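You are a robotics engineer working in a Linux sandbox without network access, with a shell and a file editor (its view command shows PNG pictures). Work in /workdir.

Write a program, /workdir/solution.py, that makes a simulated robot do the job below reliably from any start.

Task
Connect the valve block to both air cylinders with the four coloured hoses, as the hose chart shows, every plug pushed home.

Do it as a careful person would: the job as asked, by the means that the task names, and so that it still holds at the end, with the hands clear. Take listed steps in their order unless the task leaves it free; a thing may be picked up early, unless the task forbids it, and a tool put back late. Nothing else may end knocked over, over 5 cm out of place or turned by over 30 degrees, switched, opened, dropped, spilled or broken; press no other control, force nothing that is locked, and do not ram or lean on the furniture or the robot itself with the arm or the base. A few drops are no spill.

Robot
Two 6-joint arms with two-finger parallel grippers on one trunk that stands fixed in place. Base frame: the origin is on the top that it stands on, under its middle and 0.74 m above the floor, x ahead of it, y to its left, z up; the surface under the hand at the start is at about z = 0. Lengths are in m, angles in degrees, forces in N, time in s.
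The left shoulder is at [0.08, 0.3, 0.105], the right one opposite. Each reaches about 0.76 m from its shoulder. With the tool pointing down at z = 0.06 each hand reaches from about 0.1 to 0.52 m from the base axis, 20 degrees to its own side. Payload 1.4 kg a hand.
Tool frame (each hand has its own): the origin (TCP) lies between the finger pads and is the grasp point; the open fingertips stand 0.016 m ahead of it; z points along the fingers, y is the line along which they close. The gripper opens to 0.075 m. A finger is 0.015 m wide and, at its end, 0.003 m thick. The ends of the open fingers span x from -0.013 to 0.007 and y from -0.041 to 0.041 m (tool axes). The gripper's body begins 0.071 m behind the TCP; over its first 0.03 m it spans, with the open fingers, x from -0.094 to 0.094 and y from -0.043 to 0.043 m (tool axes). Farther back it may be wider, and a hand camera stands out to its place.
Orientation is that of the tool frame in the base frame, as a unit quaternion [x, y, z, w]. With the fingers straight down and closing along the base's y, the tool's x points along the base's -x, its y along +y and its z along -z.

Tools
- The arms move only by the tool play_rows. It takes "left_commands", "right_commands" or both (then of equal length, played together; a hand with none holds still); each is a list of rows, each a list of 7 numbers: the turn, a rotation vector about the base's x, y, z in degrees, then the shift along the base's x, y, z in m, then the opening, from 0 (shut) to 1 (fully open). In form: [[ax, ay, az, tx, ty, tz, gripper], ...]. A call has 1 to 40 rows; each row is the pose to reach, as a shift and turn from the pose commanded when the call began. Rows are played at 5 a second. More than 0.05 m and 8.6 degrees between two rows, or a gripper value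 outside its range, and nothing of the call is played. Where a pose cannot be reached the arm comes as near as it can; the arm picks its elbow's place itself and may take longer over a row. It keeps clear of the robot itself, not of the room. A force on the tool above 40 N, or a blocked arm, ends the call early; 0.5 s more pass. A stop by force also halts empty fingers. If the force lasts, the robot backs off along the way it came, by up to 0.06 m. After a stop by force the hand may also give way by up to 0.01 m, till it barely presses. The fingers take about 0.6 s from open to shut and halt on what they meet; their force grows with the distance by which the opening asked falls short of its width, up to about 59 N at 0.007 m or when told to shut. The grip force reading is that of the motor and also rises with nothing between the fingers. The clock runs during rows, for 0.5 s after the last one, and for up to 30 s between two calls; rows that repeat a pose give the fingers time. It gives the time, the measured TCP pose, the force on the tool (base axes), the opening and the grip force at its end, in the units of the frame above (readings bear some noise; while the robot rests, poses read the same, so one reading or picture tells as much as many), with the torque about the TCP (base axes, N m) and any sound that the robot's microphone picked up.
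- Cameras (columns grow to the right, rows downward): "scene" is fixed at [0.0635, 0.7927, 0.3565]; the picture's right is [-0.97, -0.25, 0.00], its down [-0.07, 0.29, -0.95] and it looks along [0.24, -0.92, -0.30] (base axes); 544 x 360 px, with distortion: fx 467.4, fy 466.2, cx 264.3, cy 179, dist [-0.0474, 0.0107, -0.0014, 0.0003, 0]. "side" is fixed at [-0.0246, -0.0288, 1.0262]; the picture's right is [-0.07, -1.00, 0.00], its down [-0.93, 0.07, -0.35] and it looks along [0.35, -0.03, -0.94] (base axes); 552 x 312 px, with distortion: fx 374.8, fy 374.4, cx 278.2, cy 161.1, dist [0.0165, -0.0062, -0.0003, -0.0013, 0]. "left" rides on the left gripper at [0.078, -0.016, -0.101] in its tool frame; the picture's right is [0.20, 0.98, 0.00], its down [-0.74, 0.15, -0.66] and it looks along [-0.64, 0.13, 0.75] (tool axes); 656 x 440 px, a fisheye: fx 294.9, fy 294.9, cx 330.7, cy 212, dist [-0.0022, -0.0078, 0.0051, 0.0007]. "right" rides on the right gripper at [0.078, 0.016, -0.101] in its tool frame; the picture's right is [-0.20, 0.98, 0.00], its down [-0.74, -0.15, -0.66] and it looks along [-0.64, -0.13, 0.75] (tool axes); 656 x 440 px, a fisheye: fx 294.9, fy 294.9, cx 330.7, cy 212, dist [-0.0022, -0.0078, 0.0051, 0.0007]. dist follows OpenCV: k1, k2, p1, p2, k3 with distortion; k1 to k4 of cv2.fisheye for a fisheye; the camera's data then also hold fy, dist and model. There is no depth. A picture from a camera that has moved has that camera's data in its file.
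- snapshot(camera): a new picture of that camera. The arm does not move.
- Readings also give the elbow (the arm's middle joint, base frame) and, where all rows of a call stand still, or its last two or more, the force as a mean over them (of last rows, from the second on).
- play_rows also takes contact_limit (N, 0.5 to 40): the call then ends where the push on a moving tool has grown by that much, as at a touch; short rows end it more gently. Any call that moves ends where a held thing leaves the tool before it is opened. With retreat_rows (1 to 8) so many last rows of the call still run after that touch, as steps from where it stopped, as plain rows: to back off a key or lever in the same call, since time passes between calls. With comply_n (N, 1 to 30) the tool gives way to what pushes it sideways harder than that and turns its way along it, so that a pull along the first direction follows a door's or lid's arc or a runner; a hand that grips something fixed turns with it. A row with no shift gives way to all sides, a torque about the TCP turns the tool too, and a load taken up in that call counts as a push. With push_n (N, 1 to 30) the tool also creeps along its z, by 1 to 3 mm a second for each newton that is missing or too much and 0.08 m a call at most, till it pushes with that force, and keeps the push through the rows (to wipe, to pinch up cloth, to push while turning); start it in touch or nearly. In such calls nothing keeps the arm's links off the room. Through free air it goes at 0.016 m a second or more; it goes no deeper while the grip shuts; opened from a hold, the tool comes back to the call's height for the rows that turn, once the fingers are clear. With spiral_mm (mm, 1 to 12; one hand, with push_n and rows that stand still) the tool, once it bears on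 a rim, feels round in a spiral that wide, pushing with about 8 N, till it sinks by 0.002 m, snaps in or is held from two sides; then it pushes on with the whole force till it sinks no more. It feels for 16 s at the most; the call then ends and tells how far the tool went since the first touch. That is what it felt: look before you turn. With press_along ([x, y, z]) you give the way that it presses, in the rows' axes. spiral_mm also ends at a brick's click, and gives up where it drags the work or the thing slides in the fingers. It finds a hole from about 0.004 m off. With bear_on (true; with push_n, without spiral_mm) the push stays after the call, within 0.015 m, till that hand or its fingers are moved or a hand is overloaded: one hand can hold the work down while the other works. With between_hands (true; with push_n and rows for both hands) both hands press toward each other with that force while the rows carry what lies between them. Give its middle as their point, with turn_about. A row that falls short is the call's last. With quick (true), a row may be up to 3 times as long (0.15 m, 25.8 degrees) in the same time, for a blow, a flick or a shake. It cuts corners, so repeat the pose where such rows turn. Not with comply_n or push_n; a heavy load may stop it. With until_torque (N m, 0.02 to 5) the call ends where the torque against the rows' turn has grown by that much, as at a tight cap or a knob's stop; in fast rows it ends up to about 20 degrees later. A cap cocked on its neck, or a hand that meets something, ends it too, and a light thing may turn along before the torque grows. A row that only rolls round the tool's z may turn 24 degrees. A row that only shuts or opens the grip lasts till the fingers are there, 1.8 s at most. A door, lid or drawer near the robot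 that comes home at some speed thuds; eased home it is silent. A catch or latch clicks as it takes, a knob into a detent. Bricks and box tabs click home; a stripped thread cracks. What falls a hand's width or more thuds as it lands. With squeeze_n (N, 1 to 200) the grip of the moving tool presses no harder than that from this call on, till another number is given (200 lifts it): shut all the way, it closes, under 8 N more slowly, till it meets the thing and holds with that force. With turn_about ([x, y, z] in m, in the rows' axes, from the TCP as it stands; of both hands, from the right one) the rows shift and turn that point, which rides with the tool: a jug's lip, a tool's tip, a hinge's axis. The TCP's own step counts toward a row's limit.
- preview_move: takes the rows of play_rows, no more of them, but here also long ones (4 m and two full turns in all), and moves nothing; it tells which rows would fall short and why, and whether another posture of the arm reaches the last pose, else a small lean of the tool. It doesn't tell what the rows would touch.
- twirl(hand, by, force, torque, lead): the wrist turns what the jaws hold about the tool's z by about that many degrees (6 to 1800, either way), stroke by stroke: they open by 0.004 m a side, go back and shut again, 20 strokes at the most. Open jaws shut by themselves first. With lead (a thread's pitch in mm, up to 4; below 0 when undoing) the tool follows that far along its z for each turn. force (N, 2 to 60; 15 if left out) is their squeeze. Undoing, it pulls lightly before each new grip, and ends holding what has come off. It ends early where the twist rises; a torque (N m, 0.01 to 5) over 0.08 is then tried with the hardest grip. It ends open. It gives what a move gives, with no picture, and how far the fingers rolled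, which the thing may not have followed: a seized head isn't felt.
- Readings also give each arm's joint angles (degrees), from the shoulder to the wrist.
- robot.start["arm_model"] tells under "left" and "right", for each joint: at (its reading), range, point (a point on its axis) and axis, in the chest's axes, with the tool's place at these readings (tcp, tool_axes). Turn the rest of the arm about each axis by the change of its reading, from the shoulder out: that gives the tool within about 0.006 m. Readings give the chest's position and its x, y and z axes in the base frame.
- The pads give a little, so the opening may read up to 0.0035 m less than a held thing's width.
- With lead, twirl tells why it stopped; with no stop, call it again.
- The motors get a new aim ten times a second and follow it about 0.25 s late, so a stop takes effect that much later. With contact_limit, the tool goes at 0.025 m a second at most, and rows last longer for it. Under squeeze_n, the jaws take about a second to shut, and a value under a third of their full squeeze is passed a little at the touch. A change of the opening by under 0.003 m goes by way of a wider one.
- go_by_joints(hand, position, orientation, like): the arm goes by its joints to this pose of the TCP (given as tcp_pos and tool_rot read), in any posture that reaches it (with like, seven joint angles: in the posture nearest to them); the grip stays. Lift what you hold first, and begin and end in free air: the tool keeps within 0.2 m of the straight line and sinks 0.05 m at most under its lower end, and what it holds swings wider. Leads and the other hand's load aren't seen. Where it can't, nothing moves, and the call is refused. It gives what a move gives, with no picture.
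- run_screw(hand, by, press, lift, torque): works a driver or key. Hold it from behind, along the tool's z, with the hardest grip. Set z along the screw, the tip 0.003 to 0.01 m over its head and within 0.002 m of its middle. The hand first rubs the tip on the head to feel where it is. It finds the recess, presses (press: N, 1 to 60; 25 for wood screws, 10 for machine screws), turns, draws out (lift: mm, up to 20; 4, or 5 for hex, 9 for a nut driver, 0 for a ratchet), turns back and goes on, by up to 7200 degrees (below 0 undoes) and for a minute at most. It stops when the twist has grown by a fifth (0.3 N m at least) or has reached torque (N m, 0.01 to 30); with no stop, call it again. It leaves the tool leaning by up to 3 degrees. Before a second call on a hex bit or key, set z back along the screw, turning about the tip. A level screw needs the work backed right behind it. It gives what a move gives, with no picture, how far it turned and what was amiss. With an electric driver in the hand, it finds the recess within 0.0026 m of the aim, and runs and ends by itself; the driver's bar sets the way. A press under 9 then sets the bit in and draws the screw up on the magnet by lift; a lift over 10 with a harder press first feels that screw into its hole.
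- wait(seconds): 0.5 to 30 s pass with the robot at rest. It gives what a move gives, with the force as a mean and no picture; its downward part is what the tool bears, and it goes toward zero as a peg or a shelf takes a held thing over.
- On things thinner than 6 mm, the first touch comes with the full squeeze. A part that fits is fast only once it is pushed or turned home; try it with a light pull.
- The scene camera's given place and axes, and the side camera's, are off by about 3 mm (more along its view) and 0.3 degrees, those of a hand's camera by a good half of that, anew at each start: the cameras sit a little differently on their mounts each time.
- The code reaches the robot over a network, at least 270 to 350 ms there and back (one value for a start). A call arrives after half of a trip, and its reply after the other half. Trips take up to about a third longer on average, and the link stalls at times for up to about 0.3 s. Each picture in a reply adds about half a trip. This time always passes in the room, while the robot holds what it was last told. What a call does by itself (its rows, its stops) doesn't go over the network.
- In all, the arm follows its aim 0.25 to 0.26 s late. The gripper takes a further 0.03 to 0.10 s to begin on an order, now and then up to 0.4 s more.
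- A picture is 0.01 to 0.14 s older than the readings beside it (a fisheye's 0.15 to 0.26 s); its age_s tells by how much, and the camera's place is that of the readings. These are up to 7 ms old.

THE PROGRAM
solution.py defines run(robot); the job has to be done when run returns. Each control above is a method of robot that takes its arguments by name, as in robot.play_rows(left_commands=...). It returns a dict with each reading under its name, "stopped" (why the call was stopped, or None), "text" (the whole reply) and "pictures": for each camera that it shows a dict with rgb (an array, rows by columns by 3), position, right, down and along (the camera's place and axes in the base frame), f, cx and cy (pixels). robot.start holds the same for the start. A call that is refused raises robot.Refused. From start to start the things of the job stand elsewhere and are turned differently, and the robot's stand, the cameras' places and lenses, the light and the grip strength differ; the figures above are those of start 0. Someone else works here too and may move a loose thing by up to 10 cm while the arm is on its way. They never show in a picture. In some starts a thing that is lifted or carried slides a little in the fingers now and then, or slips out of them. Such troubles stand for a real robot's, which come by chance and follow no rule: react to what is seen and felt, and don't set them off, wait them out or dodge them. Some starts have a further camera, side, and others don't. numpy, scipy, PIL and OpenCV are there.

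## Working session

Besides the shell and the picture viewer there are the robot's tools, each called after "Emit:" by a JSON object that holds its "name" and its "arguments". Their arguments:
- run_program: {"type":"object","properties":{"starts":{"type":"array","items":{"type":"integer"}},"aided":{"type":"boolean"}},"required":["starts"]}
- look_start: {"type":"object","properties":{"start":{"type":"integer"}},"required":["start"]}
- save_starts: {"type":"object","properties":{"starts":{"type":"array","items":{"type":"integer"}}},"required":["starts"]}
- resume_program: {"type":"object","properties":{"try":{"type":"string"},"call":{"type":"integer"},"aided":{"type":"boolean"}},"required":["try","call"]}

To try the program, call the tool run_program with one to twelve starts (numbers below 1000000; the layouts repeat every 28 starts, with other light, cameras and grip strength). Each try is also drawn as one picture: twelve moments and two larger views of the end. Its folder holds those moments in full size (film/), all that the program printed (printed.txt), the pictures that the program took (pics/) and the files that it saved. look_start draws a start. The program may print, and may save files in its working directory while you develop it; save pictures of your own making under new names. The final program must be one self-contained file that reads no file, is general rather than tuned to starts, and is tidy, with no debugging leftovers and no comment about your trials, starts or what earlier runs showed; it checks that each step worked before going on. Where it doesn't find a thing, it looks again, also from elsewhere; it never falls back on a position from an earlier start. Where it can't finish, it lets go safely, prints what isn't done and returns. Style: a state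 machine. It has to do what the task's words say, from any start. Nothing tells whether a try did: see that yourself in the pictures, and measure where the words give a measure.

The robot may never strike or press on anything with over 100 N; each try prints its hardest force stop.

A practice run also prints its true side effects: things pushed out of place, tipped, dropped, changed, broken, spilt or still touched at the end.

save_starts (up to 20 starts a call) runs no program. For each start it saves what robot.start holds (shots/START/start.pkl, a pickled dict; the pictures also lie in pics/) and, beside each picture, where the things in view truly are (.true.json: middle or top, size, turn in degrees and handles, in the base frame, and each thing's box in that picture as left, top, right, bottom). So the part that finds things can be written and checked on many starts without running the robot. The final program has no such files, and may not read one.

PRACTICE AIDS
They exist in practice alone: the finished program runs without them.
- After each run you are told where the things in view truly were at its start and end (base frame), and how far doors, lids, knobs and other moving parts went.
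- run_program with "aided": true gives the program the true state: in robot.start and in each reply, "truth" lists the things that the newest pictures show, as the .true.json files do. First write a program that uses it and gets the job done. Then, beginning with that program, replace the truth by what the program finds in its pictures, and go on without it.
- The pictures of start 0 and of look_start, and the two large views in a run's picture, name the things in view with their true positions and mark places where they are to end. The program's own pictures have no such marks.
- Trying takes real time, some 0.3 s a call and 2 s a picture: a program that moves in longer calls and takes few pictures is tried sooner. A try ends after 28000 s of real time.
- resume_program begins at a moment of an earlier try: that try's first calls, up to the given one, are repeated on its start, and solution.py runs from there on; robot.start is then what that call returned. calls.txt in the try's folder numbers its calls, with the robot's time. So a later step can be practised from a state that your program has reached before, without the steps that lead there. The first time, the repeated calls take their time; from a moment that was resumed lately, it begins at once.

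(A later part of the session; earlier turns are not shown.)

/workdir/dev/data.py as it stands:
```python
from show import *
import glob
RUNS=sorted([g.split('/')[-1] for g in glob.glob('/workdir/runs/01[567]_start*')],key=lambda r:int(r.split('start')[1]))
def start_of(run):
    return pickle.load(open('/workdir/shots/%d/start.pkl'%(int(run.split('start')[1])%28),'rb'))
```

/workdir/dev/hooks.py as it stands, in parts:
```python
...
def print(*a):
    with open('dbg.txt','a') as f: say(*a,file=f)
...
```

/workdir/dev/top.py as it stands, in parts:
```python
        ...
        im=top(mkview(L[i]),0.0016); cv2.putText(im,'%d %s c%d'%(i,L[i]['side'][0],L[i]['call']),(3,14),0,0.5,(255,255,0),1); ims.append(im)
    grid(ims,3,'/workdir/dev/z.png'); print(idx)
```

```bash
cd /workdir; cat src/g_job.py
```

```text
# ---------------------------------------------------------------- the job

class State(Enum):
    FIND_PLATE = auto()
    READ_CHART = auto()
    PLAN = auto()
    HOVER = auto()
    GRASP = auto()
    LIFT = auto()
    LAY_DOWN = auto()
    ALIGN = auto()
    ENTER = auto()
    PUSH_HOME = auto()
    BACK_OUT = auto()
    LET_GO = auto()
    CHECK_PORT = auto()
    GRASP_AT_PORT = auto()
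    INSPECT = auto()
    FINISH = auto()


class Lost(Exception):
    """The plug has left the fingers, or the arm was held back."""


class Job:
    # Poses of the left hand in the base frame, mirrored for the right: place, yaw and lean.
    PARK = ((0.22, 0.36, 0.19), 0, 18)
    PLATE_LOOKS = (((0.22, 0.12, 0.17), -10, 14), ((0.2, 0.2, 0.18), -35, 18), ((0.2, 0.05, 0.18), -20, 18))
    TABLE_LOOKS = (((0.2, 0.24, 0.17), -10, 7), ((0.22, 0.07, 0.17), -25, 8))
    CLOSE_LOOKS = (((0.3, 0.3, 0.14), -30, 5), ((0.28, 0.0, 0.13), -35, 12), ((0.17, 0.12, 0.15), 10, -5))
    # Poses that face the chart: x, y and yaw.
    CHART_LOOKS = ((-0.05, 0, 0), (-0.07, -0.06, 15), (-0.07, 0.06, -15), (-0.06, -0.12, 30), (-0.12, 0, 0))
    # Poses over a port, from the steepest view down: x, z and lean.
    PORT_LOOKS = ((0.005, 0.11, 3), (-0.005, 0.11, 10), (-0.012, 0.105, 18), (-0.02, 0.09, 24), (-0.03, 0.085, 30))
    # Where the tip is slid to on the port's face, slide by slide: y and z in mm from the middle of the bore.
    AIMS = ((0, -0.4), (0, -0.4), (0, -0.4), (0, 1), (0, -1.8), (1.3, 0), (-1.3, 0), (0, 2.3), (0, -3))
    # By how much a plug may look short of home, after each further push that it has had.
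    SHORTFALLS = (0.0003, 0.0003, 0.0007, 0.0012)
    CARRY_Z, CLEAR_Z, TUG_Z = 0.075, 0.11, 0.14
    MOST_ERRANDS, MOST_ROUNDS, MOST_TRIES = 50, 90, 3

    def __init__(self, robot):
        self.robot = robot
        self.plate = Plate()
        self.calibration = Calibration()
        self.arms = {side: Arm(robot, side, self.calibration) for side in SIDES}
        self.arm = self.arms["right"]
        self.survey = Survey(self.calibration)
        self.planner = Planner(self)
        self.plate_found = False
        self.chart = {}
        self.plugged = {}
        self.home = set()
        self.regrasps = []
        self.unchecked = set(PORT_Y)
        self.errand = None
        self.errands, self.rounds = 0, 0
        self.held = None

    def run(self):
        """Each state is the method of that name, which does its step, checks it and names the next state."""
        state = State.FIND_PLATE
        while state is not State.FINISH:
            try:
                state = getattr(self, state.name.lower())()
            except (Lost, OutOfReach):
                self.planner.failures += [self.errand] if self.errand else []
                state = State.LET_GO
        self.finish()

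    # What is known.

    def free_ports(self, colour):
        return sorted((port for port in self.chart[colour] if port not in self.plugged), key=lambda p: -PORT_Y[p])

    def loose_plugs(self, colour=None):
        return [plug for each in ([colour] if colour else self.chart)
                for plug in self.survey.best_plugs(each, len(self.free_ports(each)))]

    def all_plugs_known(self):
        return sum(plug.score > 0.5 for plug in self.loose_plugs()) + len(self.plugged) == len(PORT_Y)

    def both_arms(self):
        """The arm at work, then the parked one."""
        return sorted(self.arms.values(), key=lambda arm: arm is not self.arm)

    def note(self, *things):
        pass

    # Looking.

    def anchor(self, view, learn=True):
        """Works out the camera's pose from the plate in the picture, else from the arm's readings."""
        camera, _, covariance = self.calibration.predict(self.arm)
        loaded = np.diag([1 * DEG] * 3 + [0.003] * 3) ** 2 * (not learn)
        fit = self.plate.locate(view, camera, covariance + loaded, self.plugged)
        view.anchored = fit.share > 0.6 and fit.count > 35
        view.camera = fit.camera if view.anchored else camera
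        view.fit, view.prediction = fit, (camera, _, covariance)
        if view.anchored and learn:
            self.calibration.correct(self.arm, fit)
        return view

    def look(self, learn=True):
        return self.anchor(self.arm.snapshot(), learn)

    def look_at_table(self):
        table = Table(self.look(), self.plugged)
        self.survey.add(table)
        return table

    def look_over_table(self, poses):
        for pose in poses:
            self.to_base_pose(*pose)
            self.look_at_table()

    def look_for_plate(self, pose):
        """Seeks the plate all over one picture, and tells whether it is there."""
        self.to_base_pose(*pose, FULL_OPENING)
        view, read_camera = self.arm.snapshot(), self.arm.read_tool @ self.arm.mount
        fit = self.plate.search(view, read_camera)
        if fit.share < 0.78 or fit.count < 100:
            return False
        if not self.plate_found:
            self.calibration.place_plate(read_camera @ fit.camera.inverse())
            self.plate_found = True
        camera, _, covariance = self.calibration.predict(self.arm)
        fit = self.plate.refine(view, fit.camera, camera, np.linalg.inv(covariance), ())
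        if fit.count:
            self.calibration.correct(self.arm, fit)
        return fit.count > 0

    def look_at_plug(self):
        """Looks at the plate and the held plug, which may have slid in the fingers."""
        view = self.look()
        share, pose = PlugModel(self.errand.plug.colour, view, self.held).fit((0.1, 8, 0.3), (0.002, 0.0002, 0.002))
        step = pose.step_from(self.held)
        self.note("held", share, step)
        slid = np.linalg.norm(step[:3]) > 2 * DEG or np.linalg.norm(np.cross(step[3:], unit(pose.p))) > 0.0005
        if share > 0.45 and slid:
            self.held = pose
        return share > 0.45

    def look_at_tip(self):
        """Where the held plug's tip is, from the mouth of its port, while the arm bends under a push."""
        return (self.look(learn=False).camera @ self.held).apply(X * TIP_END) - port_mouth(self.errand.port)

    def squareness(self, arm, tool, port):
        """The angle at which the camera sees a port's axis, up to the one that shows a plug's depth well."""
        return min(np.arccos(unit(port_mouth(port) - (tool @ arm.mount).p)[0]), 50 * DEG)

    def port_looks(self, arm, port):
        """Poses that look at a port, from above it or, at the end of the arm's reach, from aside; the best first."""
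        ys = [y for y in PORT_Y[port] + np.array([0, -0.06, 0.06, -0.12, 0.12]) if abs(y) < PORT_Y["A"] + 0.01]
        tools = (Pose(tool_turn(0, lean * DEG), [x, y, z]) for y in ys for x, z, lean in self.PORT_LOOKS)
        return sorted(filter(arm.reaches, tools), key=lambda tool: -self.squareness(arm, tool, port))[:5]

    def port_grasps(self, arm, plug):
        return [grasp for grasp in self.planner.PLUGGING_GRASPS
                if self.planner.can_go(arm, grasp.tool(plug.pose), (), spare=0)]

    def look_at_port(self, port, colour):
        """How deep a plug of this colour sits in a port, or None if none is seen there."""
        for tool in self.port_looks(self.arm, port):
            self.arm.swing_to(tool, GRASP_OPENING)
            table = self.look_at_table()
            depth = table.depth_in_port(colour, port)
            self.note("port", port, table.stats[0], depth)
            if table.view.anchored and depth is not None:
                return depth
        return None

    # Moving.

    def to_base_pose(self, place, yaw, lean, opening=GRASP_OPENING):
        sign = 1 if self.arm.side == "left" else -1
        goal = Pose(tool_turn(sign * yaw * DEG, lean * DEG), np.multiply(place, [1, sign, 1]))
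        self.arm.swing(self.arm.chain.solve(goal, self.arm.chain.home), opening)

    def use(self, arm):
        if arm is not self.arm:
            self.to_base_pose(*self.PARK)
            self.arm = arm

    def tool_for(self, plug_pose):
        """The tool's pose that puts the held plug at this pose."""
        return plug_pose @ (self.arm.mount @ self.held).inverse()

    def held_tip(self):
        """The held plug's tip in the tool's frame."""
        return (self.arm.mount @ self.held).apply(X * TIP_END)

    def carry(self, *tools, speed=0.1, **options):
        """Moves the held plug, and checks that it is still held and that nothing holds it back."""
        self.arm.move(*tools, speed=speed, **options)
        self.check_grip()
        if np.linalg.norm(self.arm.tool.p - tools[-1].p) > 0.015:
            self.note("held back", self.arm.tool.p - tools[-1].p)
            raise Lost

    def ferry(self, goal):
        """Carries the held plug across in short stages, so that a caught hose is noticed early."""
        start = self.arm.tool.at_height(max(goal.p[2], self.CARRY_Z))
        step = goal.step_from(start)
        count = int(np.linalg.norm(step[3:]) / 0.09) + 1
        self.arm.route([start, goal], 0.1)
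        for k in range(count):
            self.carry(*[start] * (k == 0), start.moved(step * (k + 1) / count))

    def push(self, tool, forces, **options):
        """Pushes the held plug along its way into the port with these forces, one a row."""
        self.arm.press([tool] * len(forces), self.held_tip(), np.outer(forces, X), **options)
        self.check_grip()

    def slide(self, shift):
        """Slides the tip over the port's face by this much and a little more, with a light push."""
        start, way, shares = self.arm.tool, unit(shift), np.linspace(0.1, 1, 10)
        self.arm.press([start.shifted((shift + 0.0015 * way) * share) for share in shares], self.held_tip(),
                       [6 * X + min(2.0, 6.5 * share) * way for share in shares])

    def rock(self, tool, force):
        """Rocks the held plug a little about its tip while pushing, which frees a cocked one."""
        tip = tool.apply(self.held_tip())
        turns = [turn(2 * DEG * axis) for axis in (Z, -Z, Y, -Y, 0 * X) for _ in range(3)]
        tools = [Pose(R @ tool.R, tip + R @ (tool.p - tip)) for R in turns]
        self.arm.press(tools, self.held_tip(), [force * X] * len(tools))

    def check_grip(self):
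        if self.arm.stopped or (self.arm.opening < 0.011 and not self.errand.grasp.on_hose):
            self.note("slipped", self.arm.opening)
            raise Lost

    def shut_on(self, plug):
        """Shuts the fingers on a plug and checks that they hold it."""
        arm, grasp = self.arm, self.errand.grasp
        self.survey.age(plug.colour)
        self.unchecked = set(PORT_Y)
        arm.snapped = False
        arm.grip(0.0)
        self.note("grip", arm.opening)
        if not (EMPTY_OPENING < arm.opening < 0.007 if grasp.on_hose else 0.012 < arm.opening < 0.0152):
            raise Lost
        view, across = self.look(), arm.tool.R[:, 1]
        centre = plug.place - (plug.place - arm.tool.p) @ across * across + Z * 0.001
        yaw = np.arctan2(-across[0], across[1]) + np.pi * grasp.reverse
        self.held = view.camera.inverse() @ plug_pose(centre, yaw)
        if self.errand.port:
            model = PlugModel(plug.colour, view, self.held)
            share, self.held = model.fit((0.1, 3, 1), (0.004, 0.001, 0.0007))
            free_share, free_pose = model.fit((0.1, 6, 1), (0.01, 0.0005, 0.01), np.linspace(-0.015, 0.015, 7))
            if free_share > share + 0.1:
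                self.note("free fit", share, free_share, free_pose.step_from(self.held))
                share, self.held = free_share, free_pose
            colour = float(Table(view, ()).sleeve_colour(plug.colour, self.held))
            self.note("colour", colour)
            self.note("first fit", share, (arm.mount @ self.held).p, float(np.degrees((view.camera @ self.held).R[2, 0])) / 1000)
            if colour < 0.4:
                raise Lost

    # The states.

    def find_plate(self):
        """Has each arm find the plate, from several places if need be, and look over its side of the table."""
        for arm in self.arms.values():
            self.use(arm)
            if any(self.look_for_plate(pose) for pose in self.PLATE_LOOKS):
                self.look_over_table(self.TABLE_LOOKS)
        return State.READ_CHART if self.plate_found else State.FINISH

    def read_chart(self):
        for x, y, yaw in self.CHART_LOOKS:
            tool = Pose(tool_turn(yaw * DEG, 57 * DEG), [x, y, 0.2])
            arm = next((arm for arm in self.both_arms() if arm.reaches(tool)), None)
            if arm:
                self.use(arm)
                arm.swing_to(tool, FULL_OPENING)
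                self.chart = read_hose_chart(self.look())
                self.note("chart", self.chart)
            if self.chart:
                return State.PLAN
        return State.FINISH

    def plan(self):
        """Looks over the table, from more places while plugs are missing, and picks the next errand."""
        self.errand = None
        self.rounds += 1
        if self.rounds > self.MOST_ROUNDS:
            return State.FINISH
        if not self.chart:
            return State.FIND_PLATE
        if len(self.plugged) == len(PORT_Y) or self.errands == self.MOST_ERRANDS:
            return State.INSPECT
        self.errands += 1
        first, other = self.both_arms()
        for arm, poses in ((first, self.TABLE_LOOKS), (other, self.TABLE_LOOKS),
                           (other, self.CLOSE_LOOKS), (first, self.CLOSE_LOOKS)):
            if not self.all_plugs_known():
                self.use(arm)
                self.look_over_table(poses)
        self.errand = self.planner.choose()
        return State.HOVER if self.errand else State.INSPECT

    def hover(self):
        """Looks at the plug from two places just above it: it may have been moved, or rest on other hoses."""
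        errand, seen = self.errand, []
        self.use(errand.arm)
        above = over(errand.grasp.tool(errand.plug.pose))
        aside = 0.045 * above.R[:, 1] * np.sign(above.R[:, 1] @ (self.arm.tool.p - above.p) + 1e-9)
        for tool in filter(self.arm.reaches, (above.shifted(aside), above, above.shifted(-aside))):
            self.arm.swing_to(tool, WIDE_OPENING)
            table = self.look_at_table()
            finds = table.hose_bits(errand.plug.colour) if errand.grasp.tug else table.plugs
            plugs = filter(errand.plug.resembles, finds)
            seen += sorted(plugs, key=lambda plug: 30 * plug.distance(errand.plug) - plug.score)[:1]
            if len(seen) == 2:
                break
        if not seen:
            self.note("hover", None)
            self.survey.forget(errand.plug)
            raise Lost
        plug = seen[1].raised(seen[0]) if len(seen) == 2 else seen[0]
        self.note("hover", (plug.place, plug.yaw / DEG, plug.score), len(seen), seen[0].place - seen[-1].place)
        if plug.covered > errand.plug.covered:
            errand.plug.covered = True
            self.note("changed", plug.covered)
            raise Lost
        if not self.planner.can_go(self.arm, errand.grasp.tool(plug.pose), self.plugged, spare=0):
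            raise OutOfReach
        errand.plug = plug
        return State.GRASP

    def grasp(self):
        """Comes down shut and opens right over the plug, so that no other hose gets between the fingers."""
        arm, grasp, plug = self.arm, self.errand.grasp, self.errand.plug
        tool = grasp.tool(plug.pose)
        above = tool.shifted(Z * 0.021)
        arm.move(over(tool), opening=0.0)
        arm.move(above)
        arm.grip(GRASP_OPENING)
        self.look()
        arm.settle(above, np.array([0.002, 0.002, 0.004]), 2)
        arm.move(tool.shifted(-Z * 0.0015), speed=0.04, free=False)
        self.note("down", arm.tool.p - tool.p)
        if arm.tool.p[2] - tool.p[2] > 0.0065:
            raise Lost
        self.shut_on(plug)
        return State.LIFT

    def lift(self):
        """Draws the plug back from under whatever lies over its tip, and lifts it."""
        plug, tool = self.errand.plug, self.arm.tool
        back = -0.02 * plug.pose.R[:, 0]
        back[0] -= max(0.0, plug.pose.apply(X * TIP_END)[0] + back[0] + 0.012)
        if not self.arm.reaches(tool.shifted(back)):
            back *= 0
        self.carry(tool.shifted(back + Z * 0.005), tool.shifted(back).at_height(self.CARRY_Z), free=False)
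        return State.ALIGN if self.errand.port else State.LAY_DOWN

    def lay_down(self):
        errand = self.errand
        if errand.spot is None:
            spots = self.planner.spots(errand.plug, errand.port, None)
            errand.spot = self.planner.laying(self.arm, errand.plug, errand.grasp, spots)[1]
            if errand.spot is None:
                raise OutOfReach
            self.carry(self.arm.tool.shifted(-X * 0.015), speed=0.05, free=False)
        self.planner.used_spots.append((errand.plug.colour, errand.spot.p))
        tool = errand.grasp.tool(errand.spot)
        high = errand.grasp.tug and self.arm.reaches(self.arm.tool.at_height(self.TUG_Z), tool.at_height(self.TUG_Z))
        self.ferry(tool.at_height(self.TUG_Z if high else self.CARRY_Z))
        self.arm.move(tool.shifted(Z * 0.001), speed=0.06, free=False)
        return State.LET_GO

    def align(self):
        port = self.errand.port
        self.ferry(self.tool_for(in_port(port, -0.02).shifted(Z * 0.028)))
        seen = self.look_at_plug()
        home = self.tool_for(in_port(port, HOME_DEPTH))
        if not seen or not self.planner.can_go(self.arm, home, self.plugged, spare=0):
            self.note("bad hold", seen)
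            return State.LAY_DOWN
        self.carry(self.tool_for(in_port(port, -0.016)), self.tool_for(in_port(port, -0.01)), speed=0.06)
        self.look_at_plug()
        return State.ENTER

    def enter(self):
        """Feels for the bore with a light push; where the tip meets the rim, it is slid toward the middle."""
        arm = self.arm
        near = self.tool_for(in_port(self.errand.port, -0.004).shifted(-Z * 0.0003))
        self.carry(near, speed=0.02)
        arm.settle(near, np.array([0.002, 0.0007, 0.0007]))
        arm.move(near.shifted(X * 0.005), speed=0.015, free=False, rest=0)
        self.push(near.shifted(X * 0.006), [1.5, 3, 4.5, 6, 7, 7])
        for aim in self.AIMS:
            tip = self.look_at_tip()
            self.note("tip", tip)
            if np.linalg.norm(tip[1:]) > 0.008 or tip[0] < -0.005:
                break
            if tip[0] > 0.005:
                return State.PUSH_HOME
            self.slide(np.r_[0, np.divide(aim, 1000) - tip[1:]])
            self.push(arm.tool.shifted(X * 0.002), [6, 8, 8])
        return State.BACK_OUT

    def push_home(self):
        """Pushes harder and harder until the plug snaps in, and tries it with a light pull."""
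        arm, port, tip = self.arm, self.errand.port, self.held_tip()
        shift = np.clip(arm.tool.apply(tip) - port_mouth(port), -0.002, 0.002) * [0, 1, 1]
        home = self.tool_for(in_port(port, HOME_DEPTH).shifted(shift))
        self.push(home, [8, 10, 12, 14, 14, 14])
        self.note("push", 14, arm.tool.apply(tip)[0], arm.snapped)
        if not arm.snapped and (self.errand.tries or arm.tool.apply(tip)[0] < HOME_DEPTH):
            self.rock(home, 14)
            self.note("rock", arm.tool.apply(tip)[0], arm.snapped)
        for force in (18, 22):
            if not arm.snapped and arm.tool.apply(tip)[0] > HOME_DEPTH - 0.002:
                self.push(home, [force - 2, force, force])
                self.note("push", force, arm.tool.apply(tip)[0], arm.snapped)
        self.push(home, [14, 10, 6, 2, -2, -5, -7, -7])
        self.note("pull", arm.tool.apply(tip)[0])
        if not arm.snapped and arm.tool.apply(tip)[0] < 0.004:
            return State.BACK_OUT
        self.push(home, [-3, 3, 8, 12, 12, 6, 2, 0])
        return State.LET_GO

    def back_out(self):
        """Takes the tip off the port for a fresh start; after a few of those the plug is taken anew."""
        self.errand.tries += 1
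        self.push(self.arm.tool, [4, 1, 0], rest=0)
        self.carry(self.tool_for(in_port(self.errand.port, -0.012)), speed=0.03, free=False)
        return State.ENTER if self.look_at_plug() and self.errand.tries < self.MOST_TRIES else State.LAY_DOWN

    def let_go(self):
        """Opens the fingers, at the port or else low over the table, and takes the hand up."""
        arm, errand = self.arm, self.errand
        at_port = errand and errand.port and self.held and np.linalg.norm(
            arm.tool.apply(self.held_tip()) - port_mouth(errand.port) - X * HOME_DEPTH) < 0.016
        if arm.aim == 0 and arm.opening > EMPTY_OPENING and arm.tool.p[2] > 0.03 and not at_port:
            back = arm.tool.shifted(-X * max(0.0, arm.tool.p[0] + 0.07))
            with suppress(OutOfReach):
                arm.move(back, back.at_height(0.024), speed=0.06, free=False)
        if arm.aim < GRASP_OPENING:
            tight = at_port or self.planner.collides(arm.tool, self.plugged, opening=WIDE_OPENING)
            arm.grip(GRASP_OPENING if tight else WIDE_OPENING)
        self.held = None
        arm.rise(self.CLEAR_Z)
        return State.CHECK_PORT if at_port else State.PLAN

    def check_port(self):
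        """Looks at the port from above: its plug is home, needs another push or isn't there."""
        errand = self.errand
        self.unchecked.discard(errand.port)
        self.home.discard(errand.port)
        self.plugged[errand.port] = errand.plug.colour
        depth = self.look_at_port(errand.port, errand.plug.colour)
        if depth is None:
            del self.plugged[errand.port]
            return State.PLAN
        pushes = self.regrasps.count(errand.port)
        if depth > HOME_DEPTH - self.SHORTFALLS[pushes]:
            self.home.add(errand.port)
            return State.PLAN
        errand.plug = Plug(errand.plug.colour, in_port(errand.port, depth))
        grasps = self.port_grasps(self.arm, errand.plug)
        if pushes + 1 == len(self.SHORTFALLS) or not grasps:
            return State.PLAN
        self.regrasps.append(errand.port)
        errand.grasp = grasps[pushes % len(grasps)]
        return State.GRASP_AT_PORT

    def grasp_at_port(self):
        arm, errand = self.arm, self.errand
        tool = errand.grasp.tool(errand.plug.pose)
        arm.move(over(tool), tool.shifted(Z * 0.02))
        self.look()
        arm.settle(tool.shifted(Z * 0.02), np.array([0.002, 0.001, 0.004]), 2)
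        arm.move(tool, speed=0.04)
        self.shut_on(errand.plug)
        return State.PUSH_HOME

    def inspect(self):
        """When there is nothing more to do, has every port looked at once more."""
        if not self.unchecked:
            return State.FINISH
        port = min(self.unchecked, key=lambda p: abs(PORT_Y[p] - self.arm.tool.p[1]))
        colour = next(colour for colour, ports in self.chart.items() if port in ports)
        plug = Plug(colour, in_port(port, HOME_DEPTH))
        self.use(max(self.both_arms(), key=lambda arm: len(self.port_grasps(arm, plug))))
        self.errand = Errand(self.arm, plug, Grasp(22), port)
        return State.CHECK_PORT

    def finish(self):
        with suppress(OutOfReach):
            self.to_base_pose(*self.PARK)
        for colour, ports in self.chart.items():
            for port in sorted(set(ports) - self.home):
                print(f"Not done: the {colour} hose is not home in port {port}.")


def run(robot):
    Job(robot).run()
```

View /workdir/runs/035_start2022/film.png

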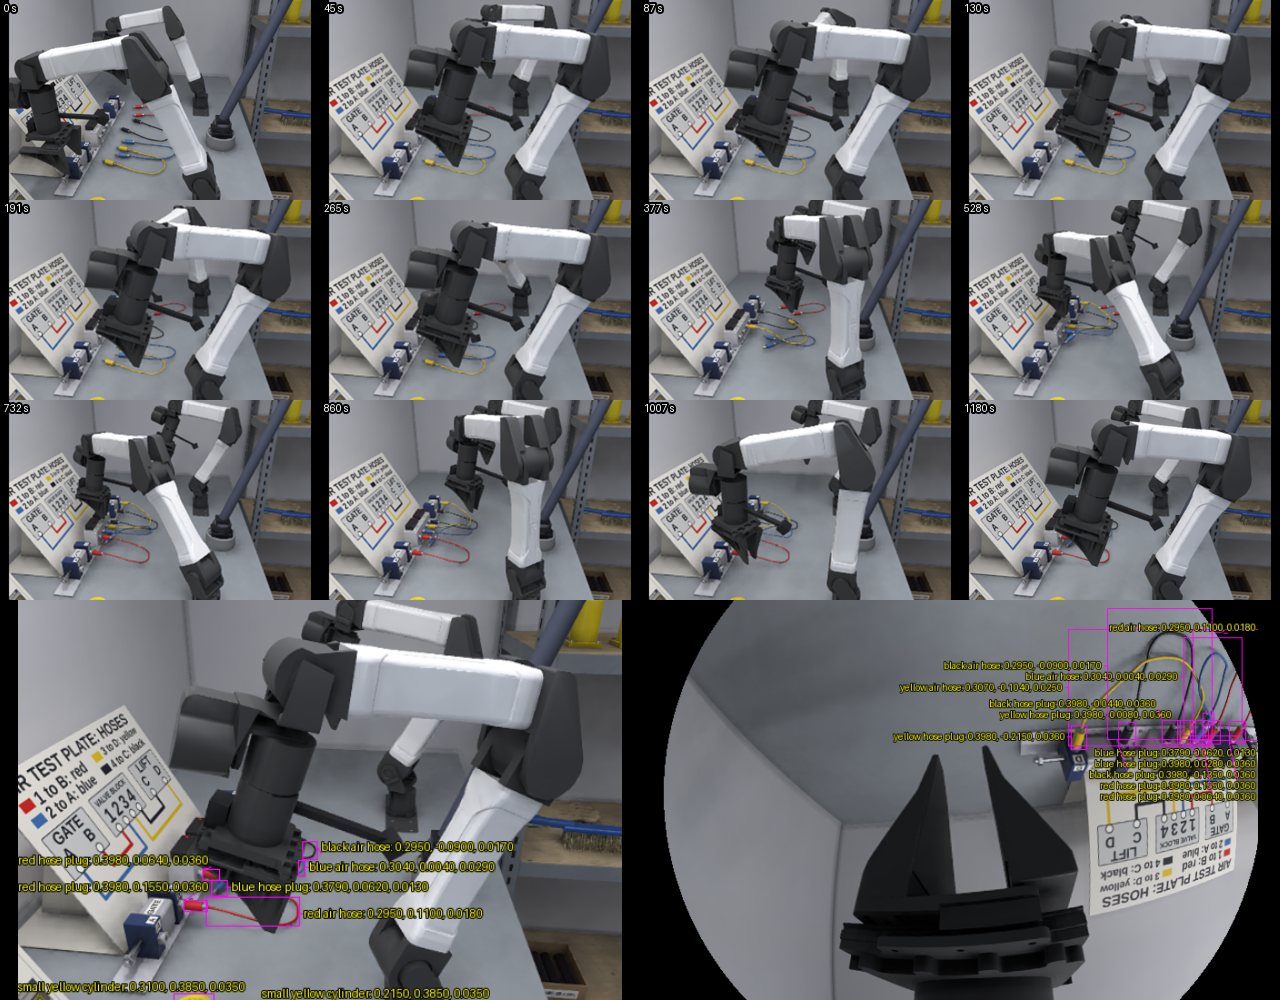

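View /workdir/runs/035_start2026/film.png

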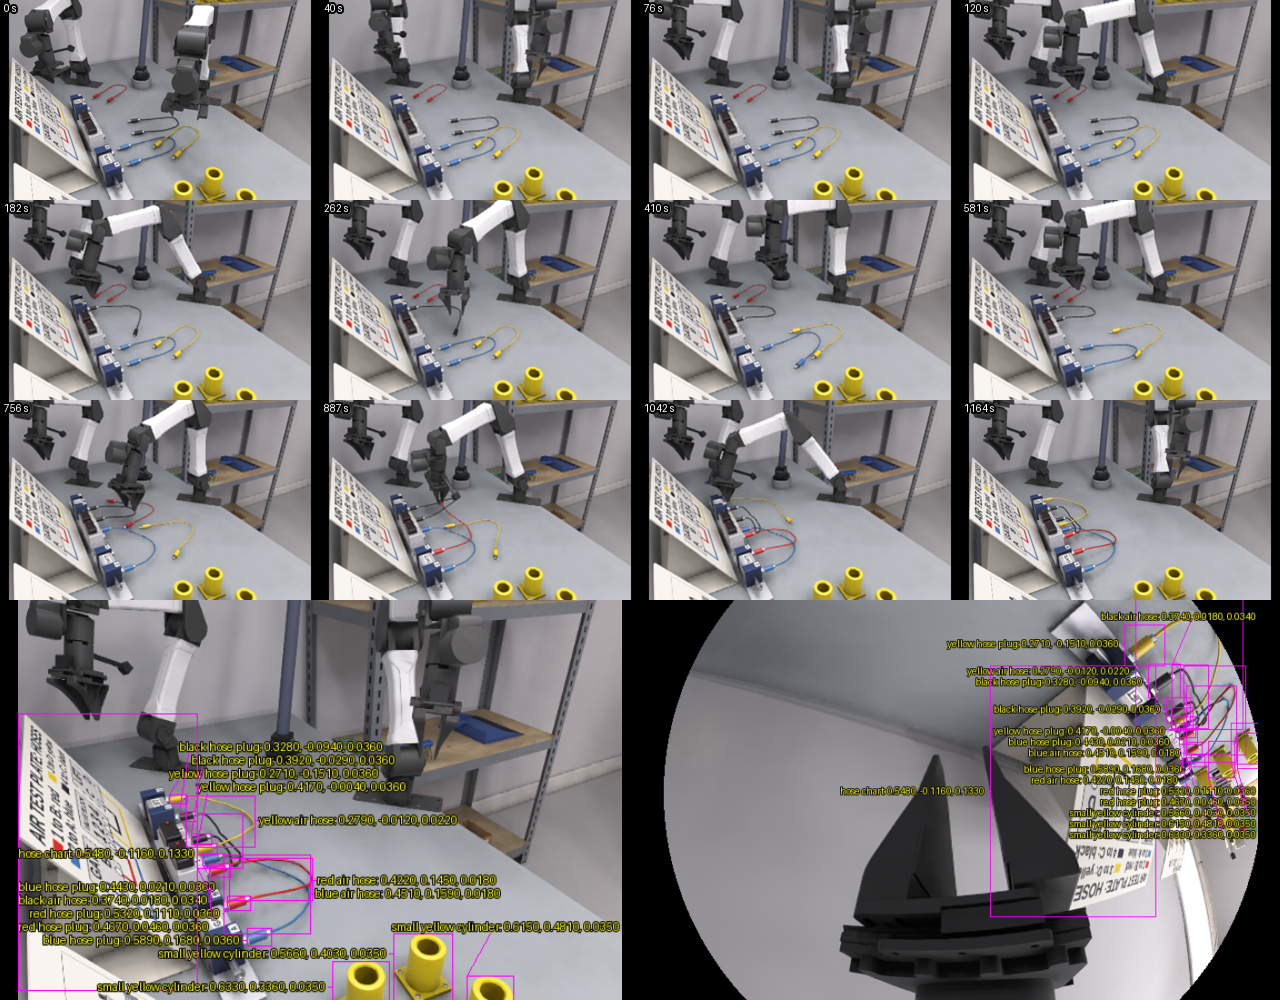

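```bash
cd /workdir; ls runs/035_start2022 runs/035_start2022/pics | head -30; ls runs/035_start2022/pics | wc -l; cat dev/v.py; cat dev/l.sh; cat dev/wrapper.py
```

```text
runs/035_start2022:
calls.txt
film
film.png
pics
printed.txt
solution.py

runs/035_start2022/pics:
000_left.json
000_left.png
000_right.json
000_right.png
000_scene.json
000_scene.png
000_side.json
000_side.png
004_left.json
004_left.png
007_left.json
007_left.png
009_left.json
009_left.png
015_right.json
015_right.png
018_right.json
018_right.png
020_right.json
020_right.png
023_right.json
336
# python3 v.py run:idx,idx ...  -> z.png (upright, cropped)
from data import *
ims=[]
for a in sys.argv[1:]:
    run,idx=a.split(':'); L=getlog(run)
    for k in map(int,idx.split(',')):
        e=L[k]; im=np.ascontiguousarray((255*(e['pic']['rgb'][:330,40:-40][::-1,::-1]/255)**0.8).astype(np.uint8))
        cv2.putText(im,'%s L%d %s c%d'%(run[4:],k%len(L),e['tag'],e['call']),(100,16),0,0.5,(0,200,0),2); ims.append(im)
grid(ims,2 if len(ims)<5 else 3,'z.png')
#!/bin/bash
python3 /workdir/dev/lg.py "$@" | sed -E 's/; tip \[[^]]*\]//g; s/; hover \(\[[^]]*,7\.5\][^)]*\) 2 \[[^]]*\]//; s/; NOANCHOR [0-9]+ [0-9]+ [0-9.]+//g; s/stopped in row [0-9]+ \([a-z]+ hand\): the arm was blocked[^;]*; the co[a-z ]*/BLOCKED/g; s/ c[0-9]+ L/ L/' | cut -c1-${W:-260}
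import sys; sys.path.insert(0,'/workdir/dev')
from hooks import *
def run(robot):
    robot=Spy(robot); job=Job(robot)
    try: job.run()
    finally: save(); say(''.join(sorted(job.home)),job.errands)
```

```bash
cd /workdir/dev; cat > sheet.py <<'EOF'
# python3 sheet.py RUN lo hi step -> z.png from the saved pics (un-aided runs)
import sys,glob,cv2,numpy as np,os
run=glob.glob('/workdir/runs/'+sys.argv[1]+'*')[0]
fs=sorted(f for f in glob.glob(run+'/pics/*.png') if ('left' in f or 'right' in f))
if ',' in sys.argv[2]:
    want=[int(x) for x in sys.argv[2].split(',') if x]
    fs=[f for f in fs if int(os.path.basename(f)[:3]) in want]
else:
    lo,hi,step=map(int,sys.argv[2:5])
    fs=[f for f in fs if lo<=int(os.path.basename(f)[:3])<=hi][::step]
ims=[]
n=len(fs); cols=2 if n<=4 else 3 if n<=12 else 4
for f in fs:
    im=cv2.imread(f)[:330,40:-40][::-1,::-1]
    im=np.ascontiguousarray((255*(im/255)**0.8).astype(np.uint8))
    cv2.putText(im,os.path.basename(f)[:-4],(100,20),0,0.7,(0,200,0),2)
    if cols==4: im=cv2.resize(im,None,fx=0.72,fy=0.72,interpolation=cv2.INTER_AREA)
    ims.append(im)
while len(ims)%cols: ims.append(ims[0]*0)
cv2.imwrite('/workdir/dev/z.png',np.vstack([np.hstack(ims[i:i+cols]) for i in range(0,len(ims),cols)]))
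print(n)
EOF
python3 sheet.py 035_start2022 0 260 4; head -c 1500 /workdir/runs/035_start2022/calls.txt
```

```text
18
1 4.5 s play_rows
2 9.2 s play_rows
3 9.6 s snapshot
4 18.6 s play_rows
5 18.9 s snapshot
6 23.6 s play_rows
7 24.0 s snapshot
8 30.7 s play_rows
9 36.2 s play_rows
10 36.6 s snapshot
11 45.0 s play_rows
12 45.3 s snapshot
13 50.1 s play_rows
14 50.4 s snapshot
15 55.4 s play_rows
16 55.7 s snapshot
17 61.6 s play_rows
18 62.0 s snapshot
19 66.5 s play_rows
20 66.8 s snapshot
21 72.9 s play_rows
22 73.2 s snapshot
23 76.7 s play_rows
24 77.0 s snapshot
25 79.7 s play_rows
26 81.8 s play_rows
27 83.6 s play_rows
28 84.0 s snapshot
29 86.6 s play_rows
30 88.5 s play_rows
31 88.8 s snapshot
32 91.9 s play_rows
33 94.6 s play_rows
34 97.5 s play_rows
35 99.4 s play_rows
36 102.1 s play_rows
37 105.0 s play_rows
38 105.3 s snapshot
39 110.0 s play_rows
40 110.3 s snapshot
41 115.8 s play_rows
42 116.2 s snapshot
43 119.5 s play_rows
44 119.9 s snapshot
45 122.7 s play_rows
46 124.8 s play_rows
47 126.6 s play_rows
48 126.9 s snapshot
49 129.6 s play_rows
50 131.5 s play_rows
51 131.8 s snapshot
52 135.2 s play_rows
53 138.3 s play_rows
54 138.7 s snapshot
55 141.4 s play_rows
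56 141.8 s snapshot
57 144.1 s play_rows
58 145.6 s play_rows
59 147.0 s play_rows
60 148.5 s play_rows
61 150.2 s play_rows
62 152.5 s play_rows
63 152.8 s snapshot
64 156.2 s play_rows
65 157.9 s play_rows
66 158.2 s snapshot
67 160.8 s play_rows
68 163.5 s play_rows
69 166.6 s play_rows
70 168.5 s play_rows
71 170.8 s play_rows
72 173.9 s play_rows
73 174.2 s snapshot
74 180.0 s play_rows
75 180.3 s snapsh
```

View /workdir/dev/z.png

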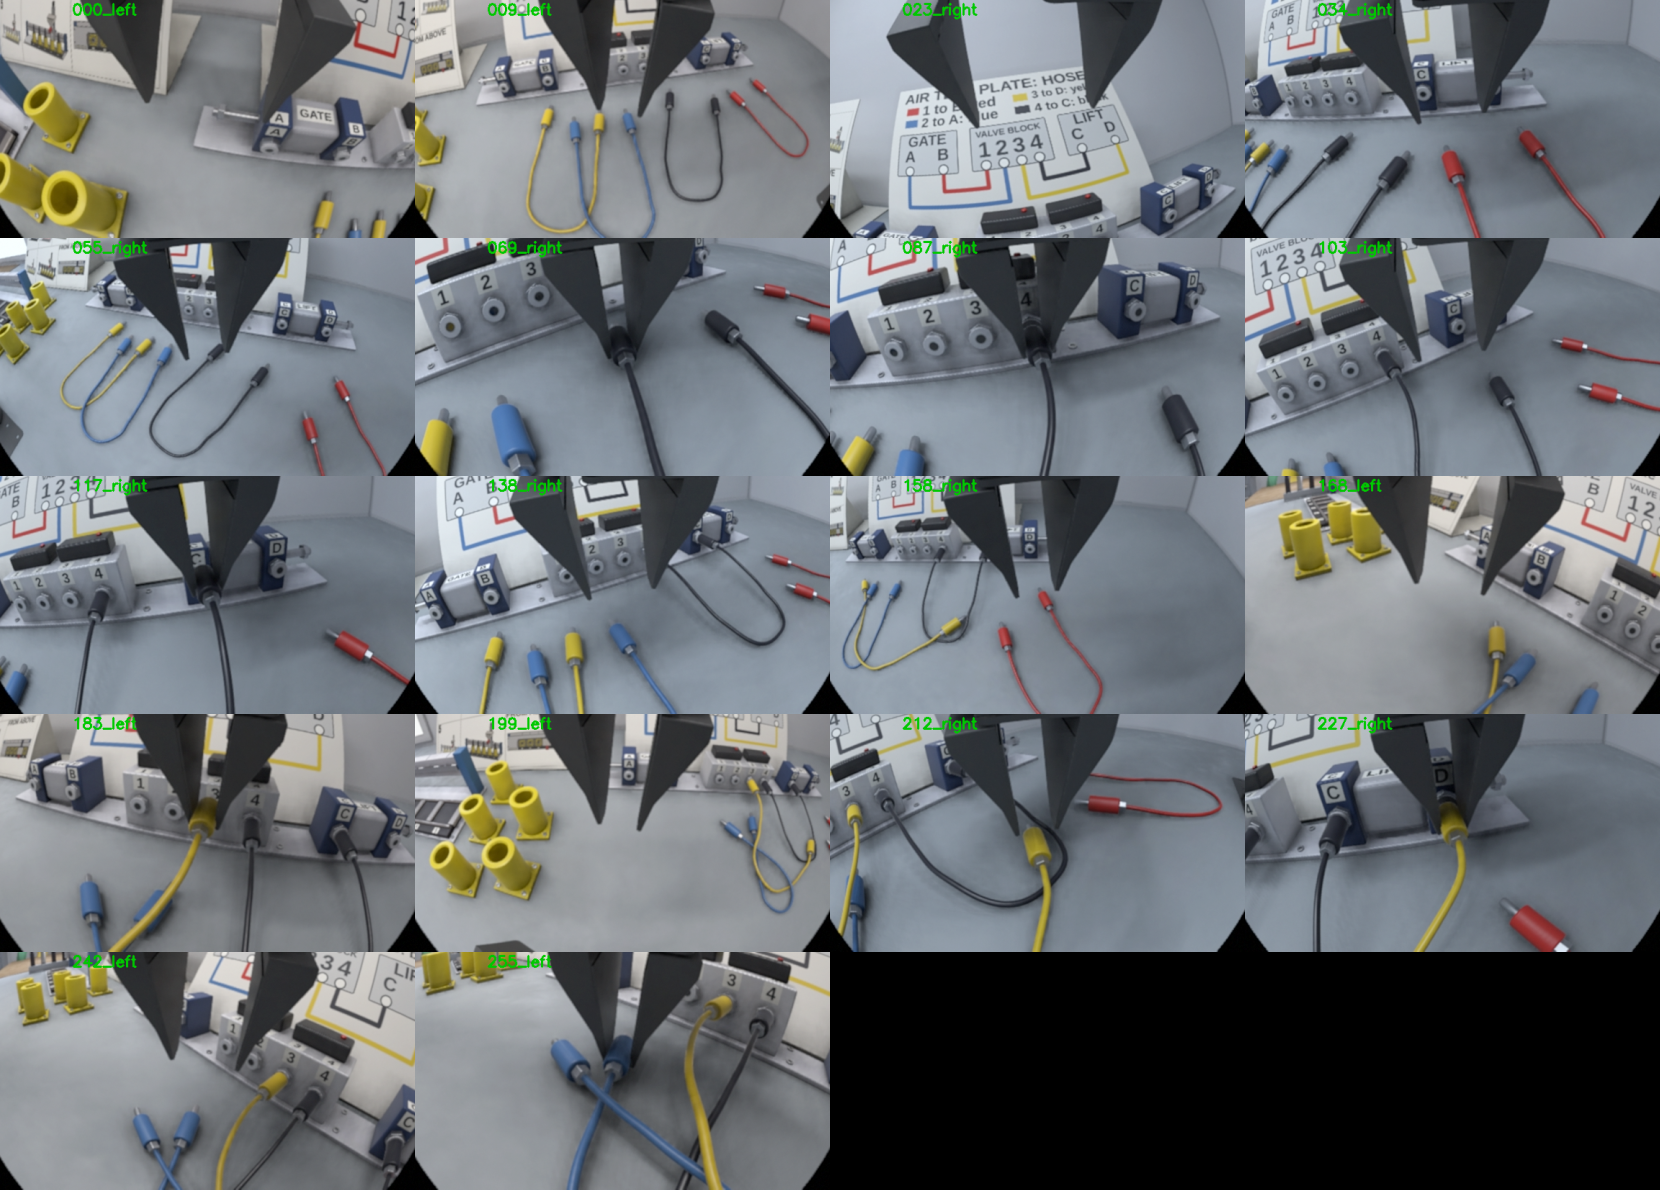

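```bash
cd /workdir/dev; python3 sheet.py 035_start2022 240 500 3
```

```text
28
```

View /workdir/dev/z.png

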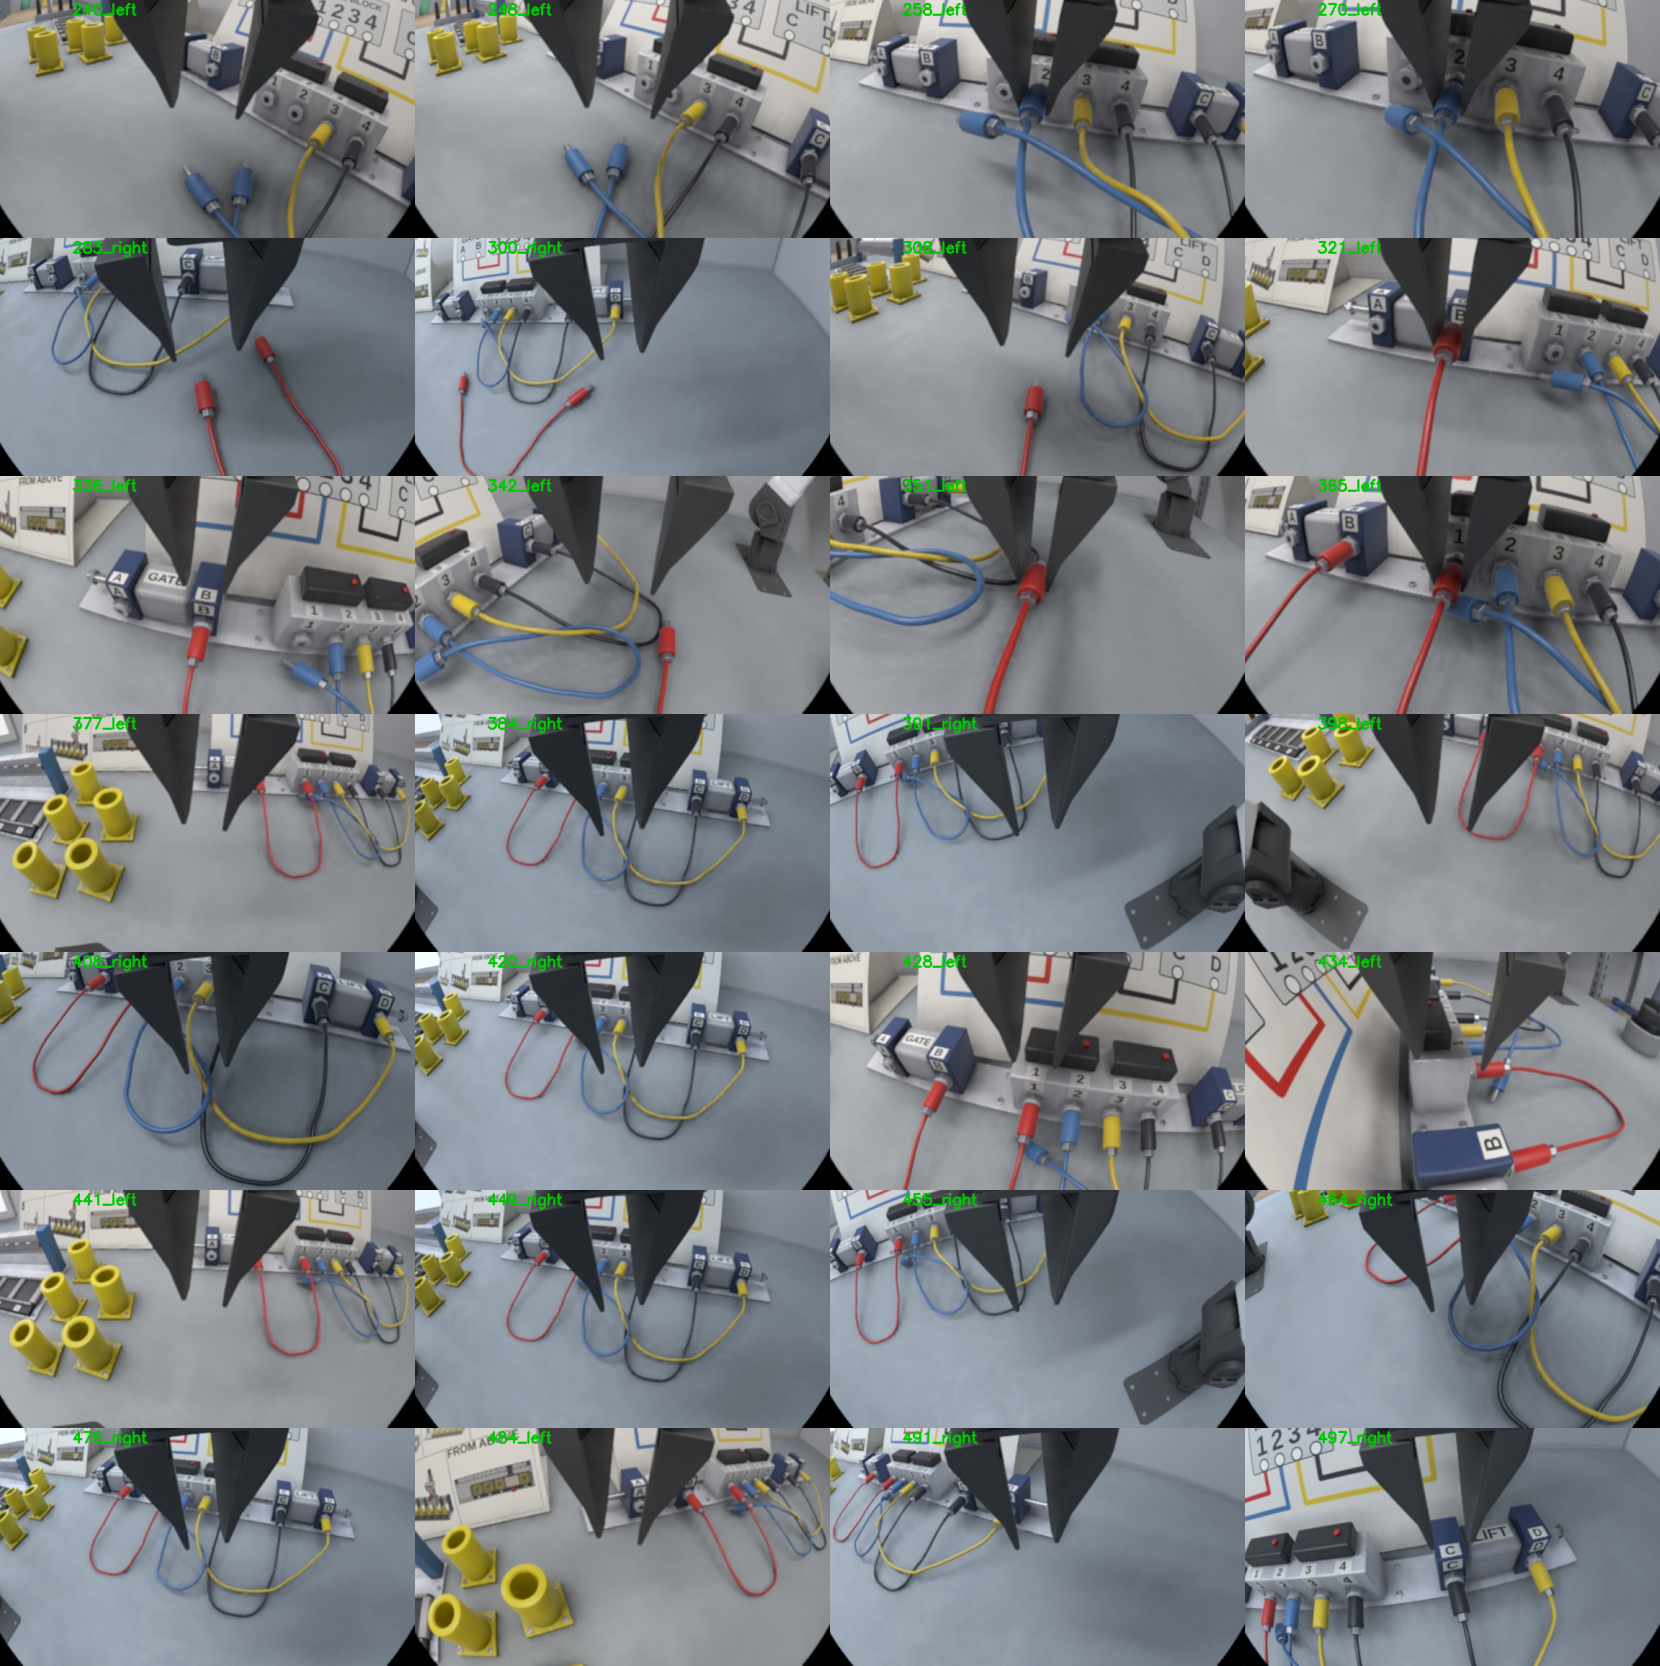

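```bash
cd /workdir/dev; python3 sheet.py 035_start2026 0 420 4
```

```text
31
```

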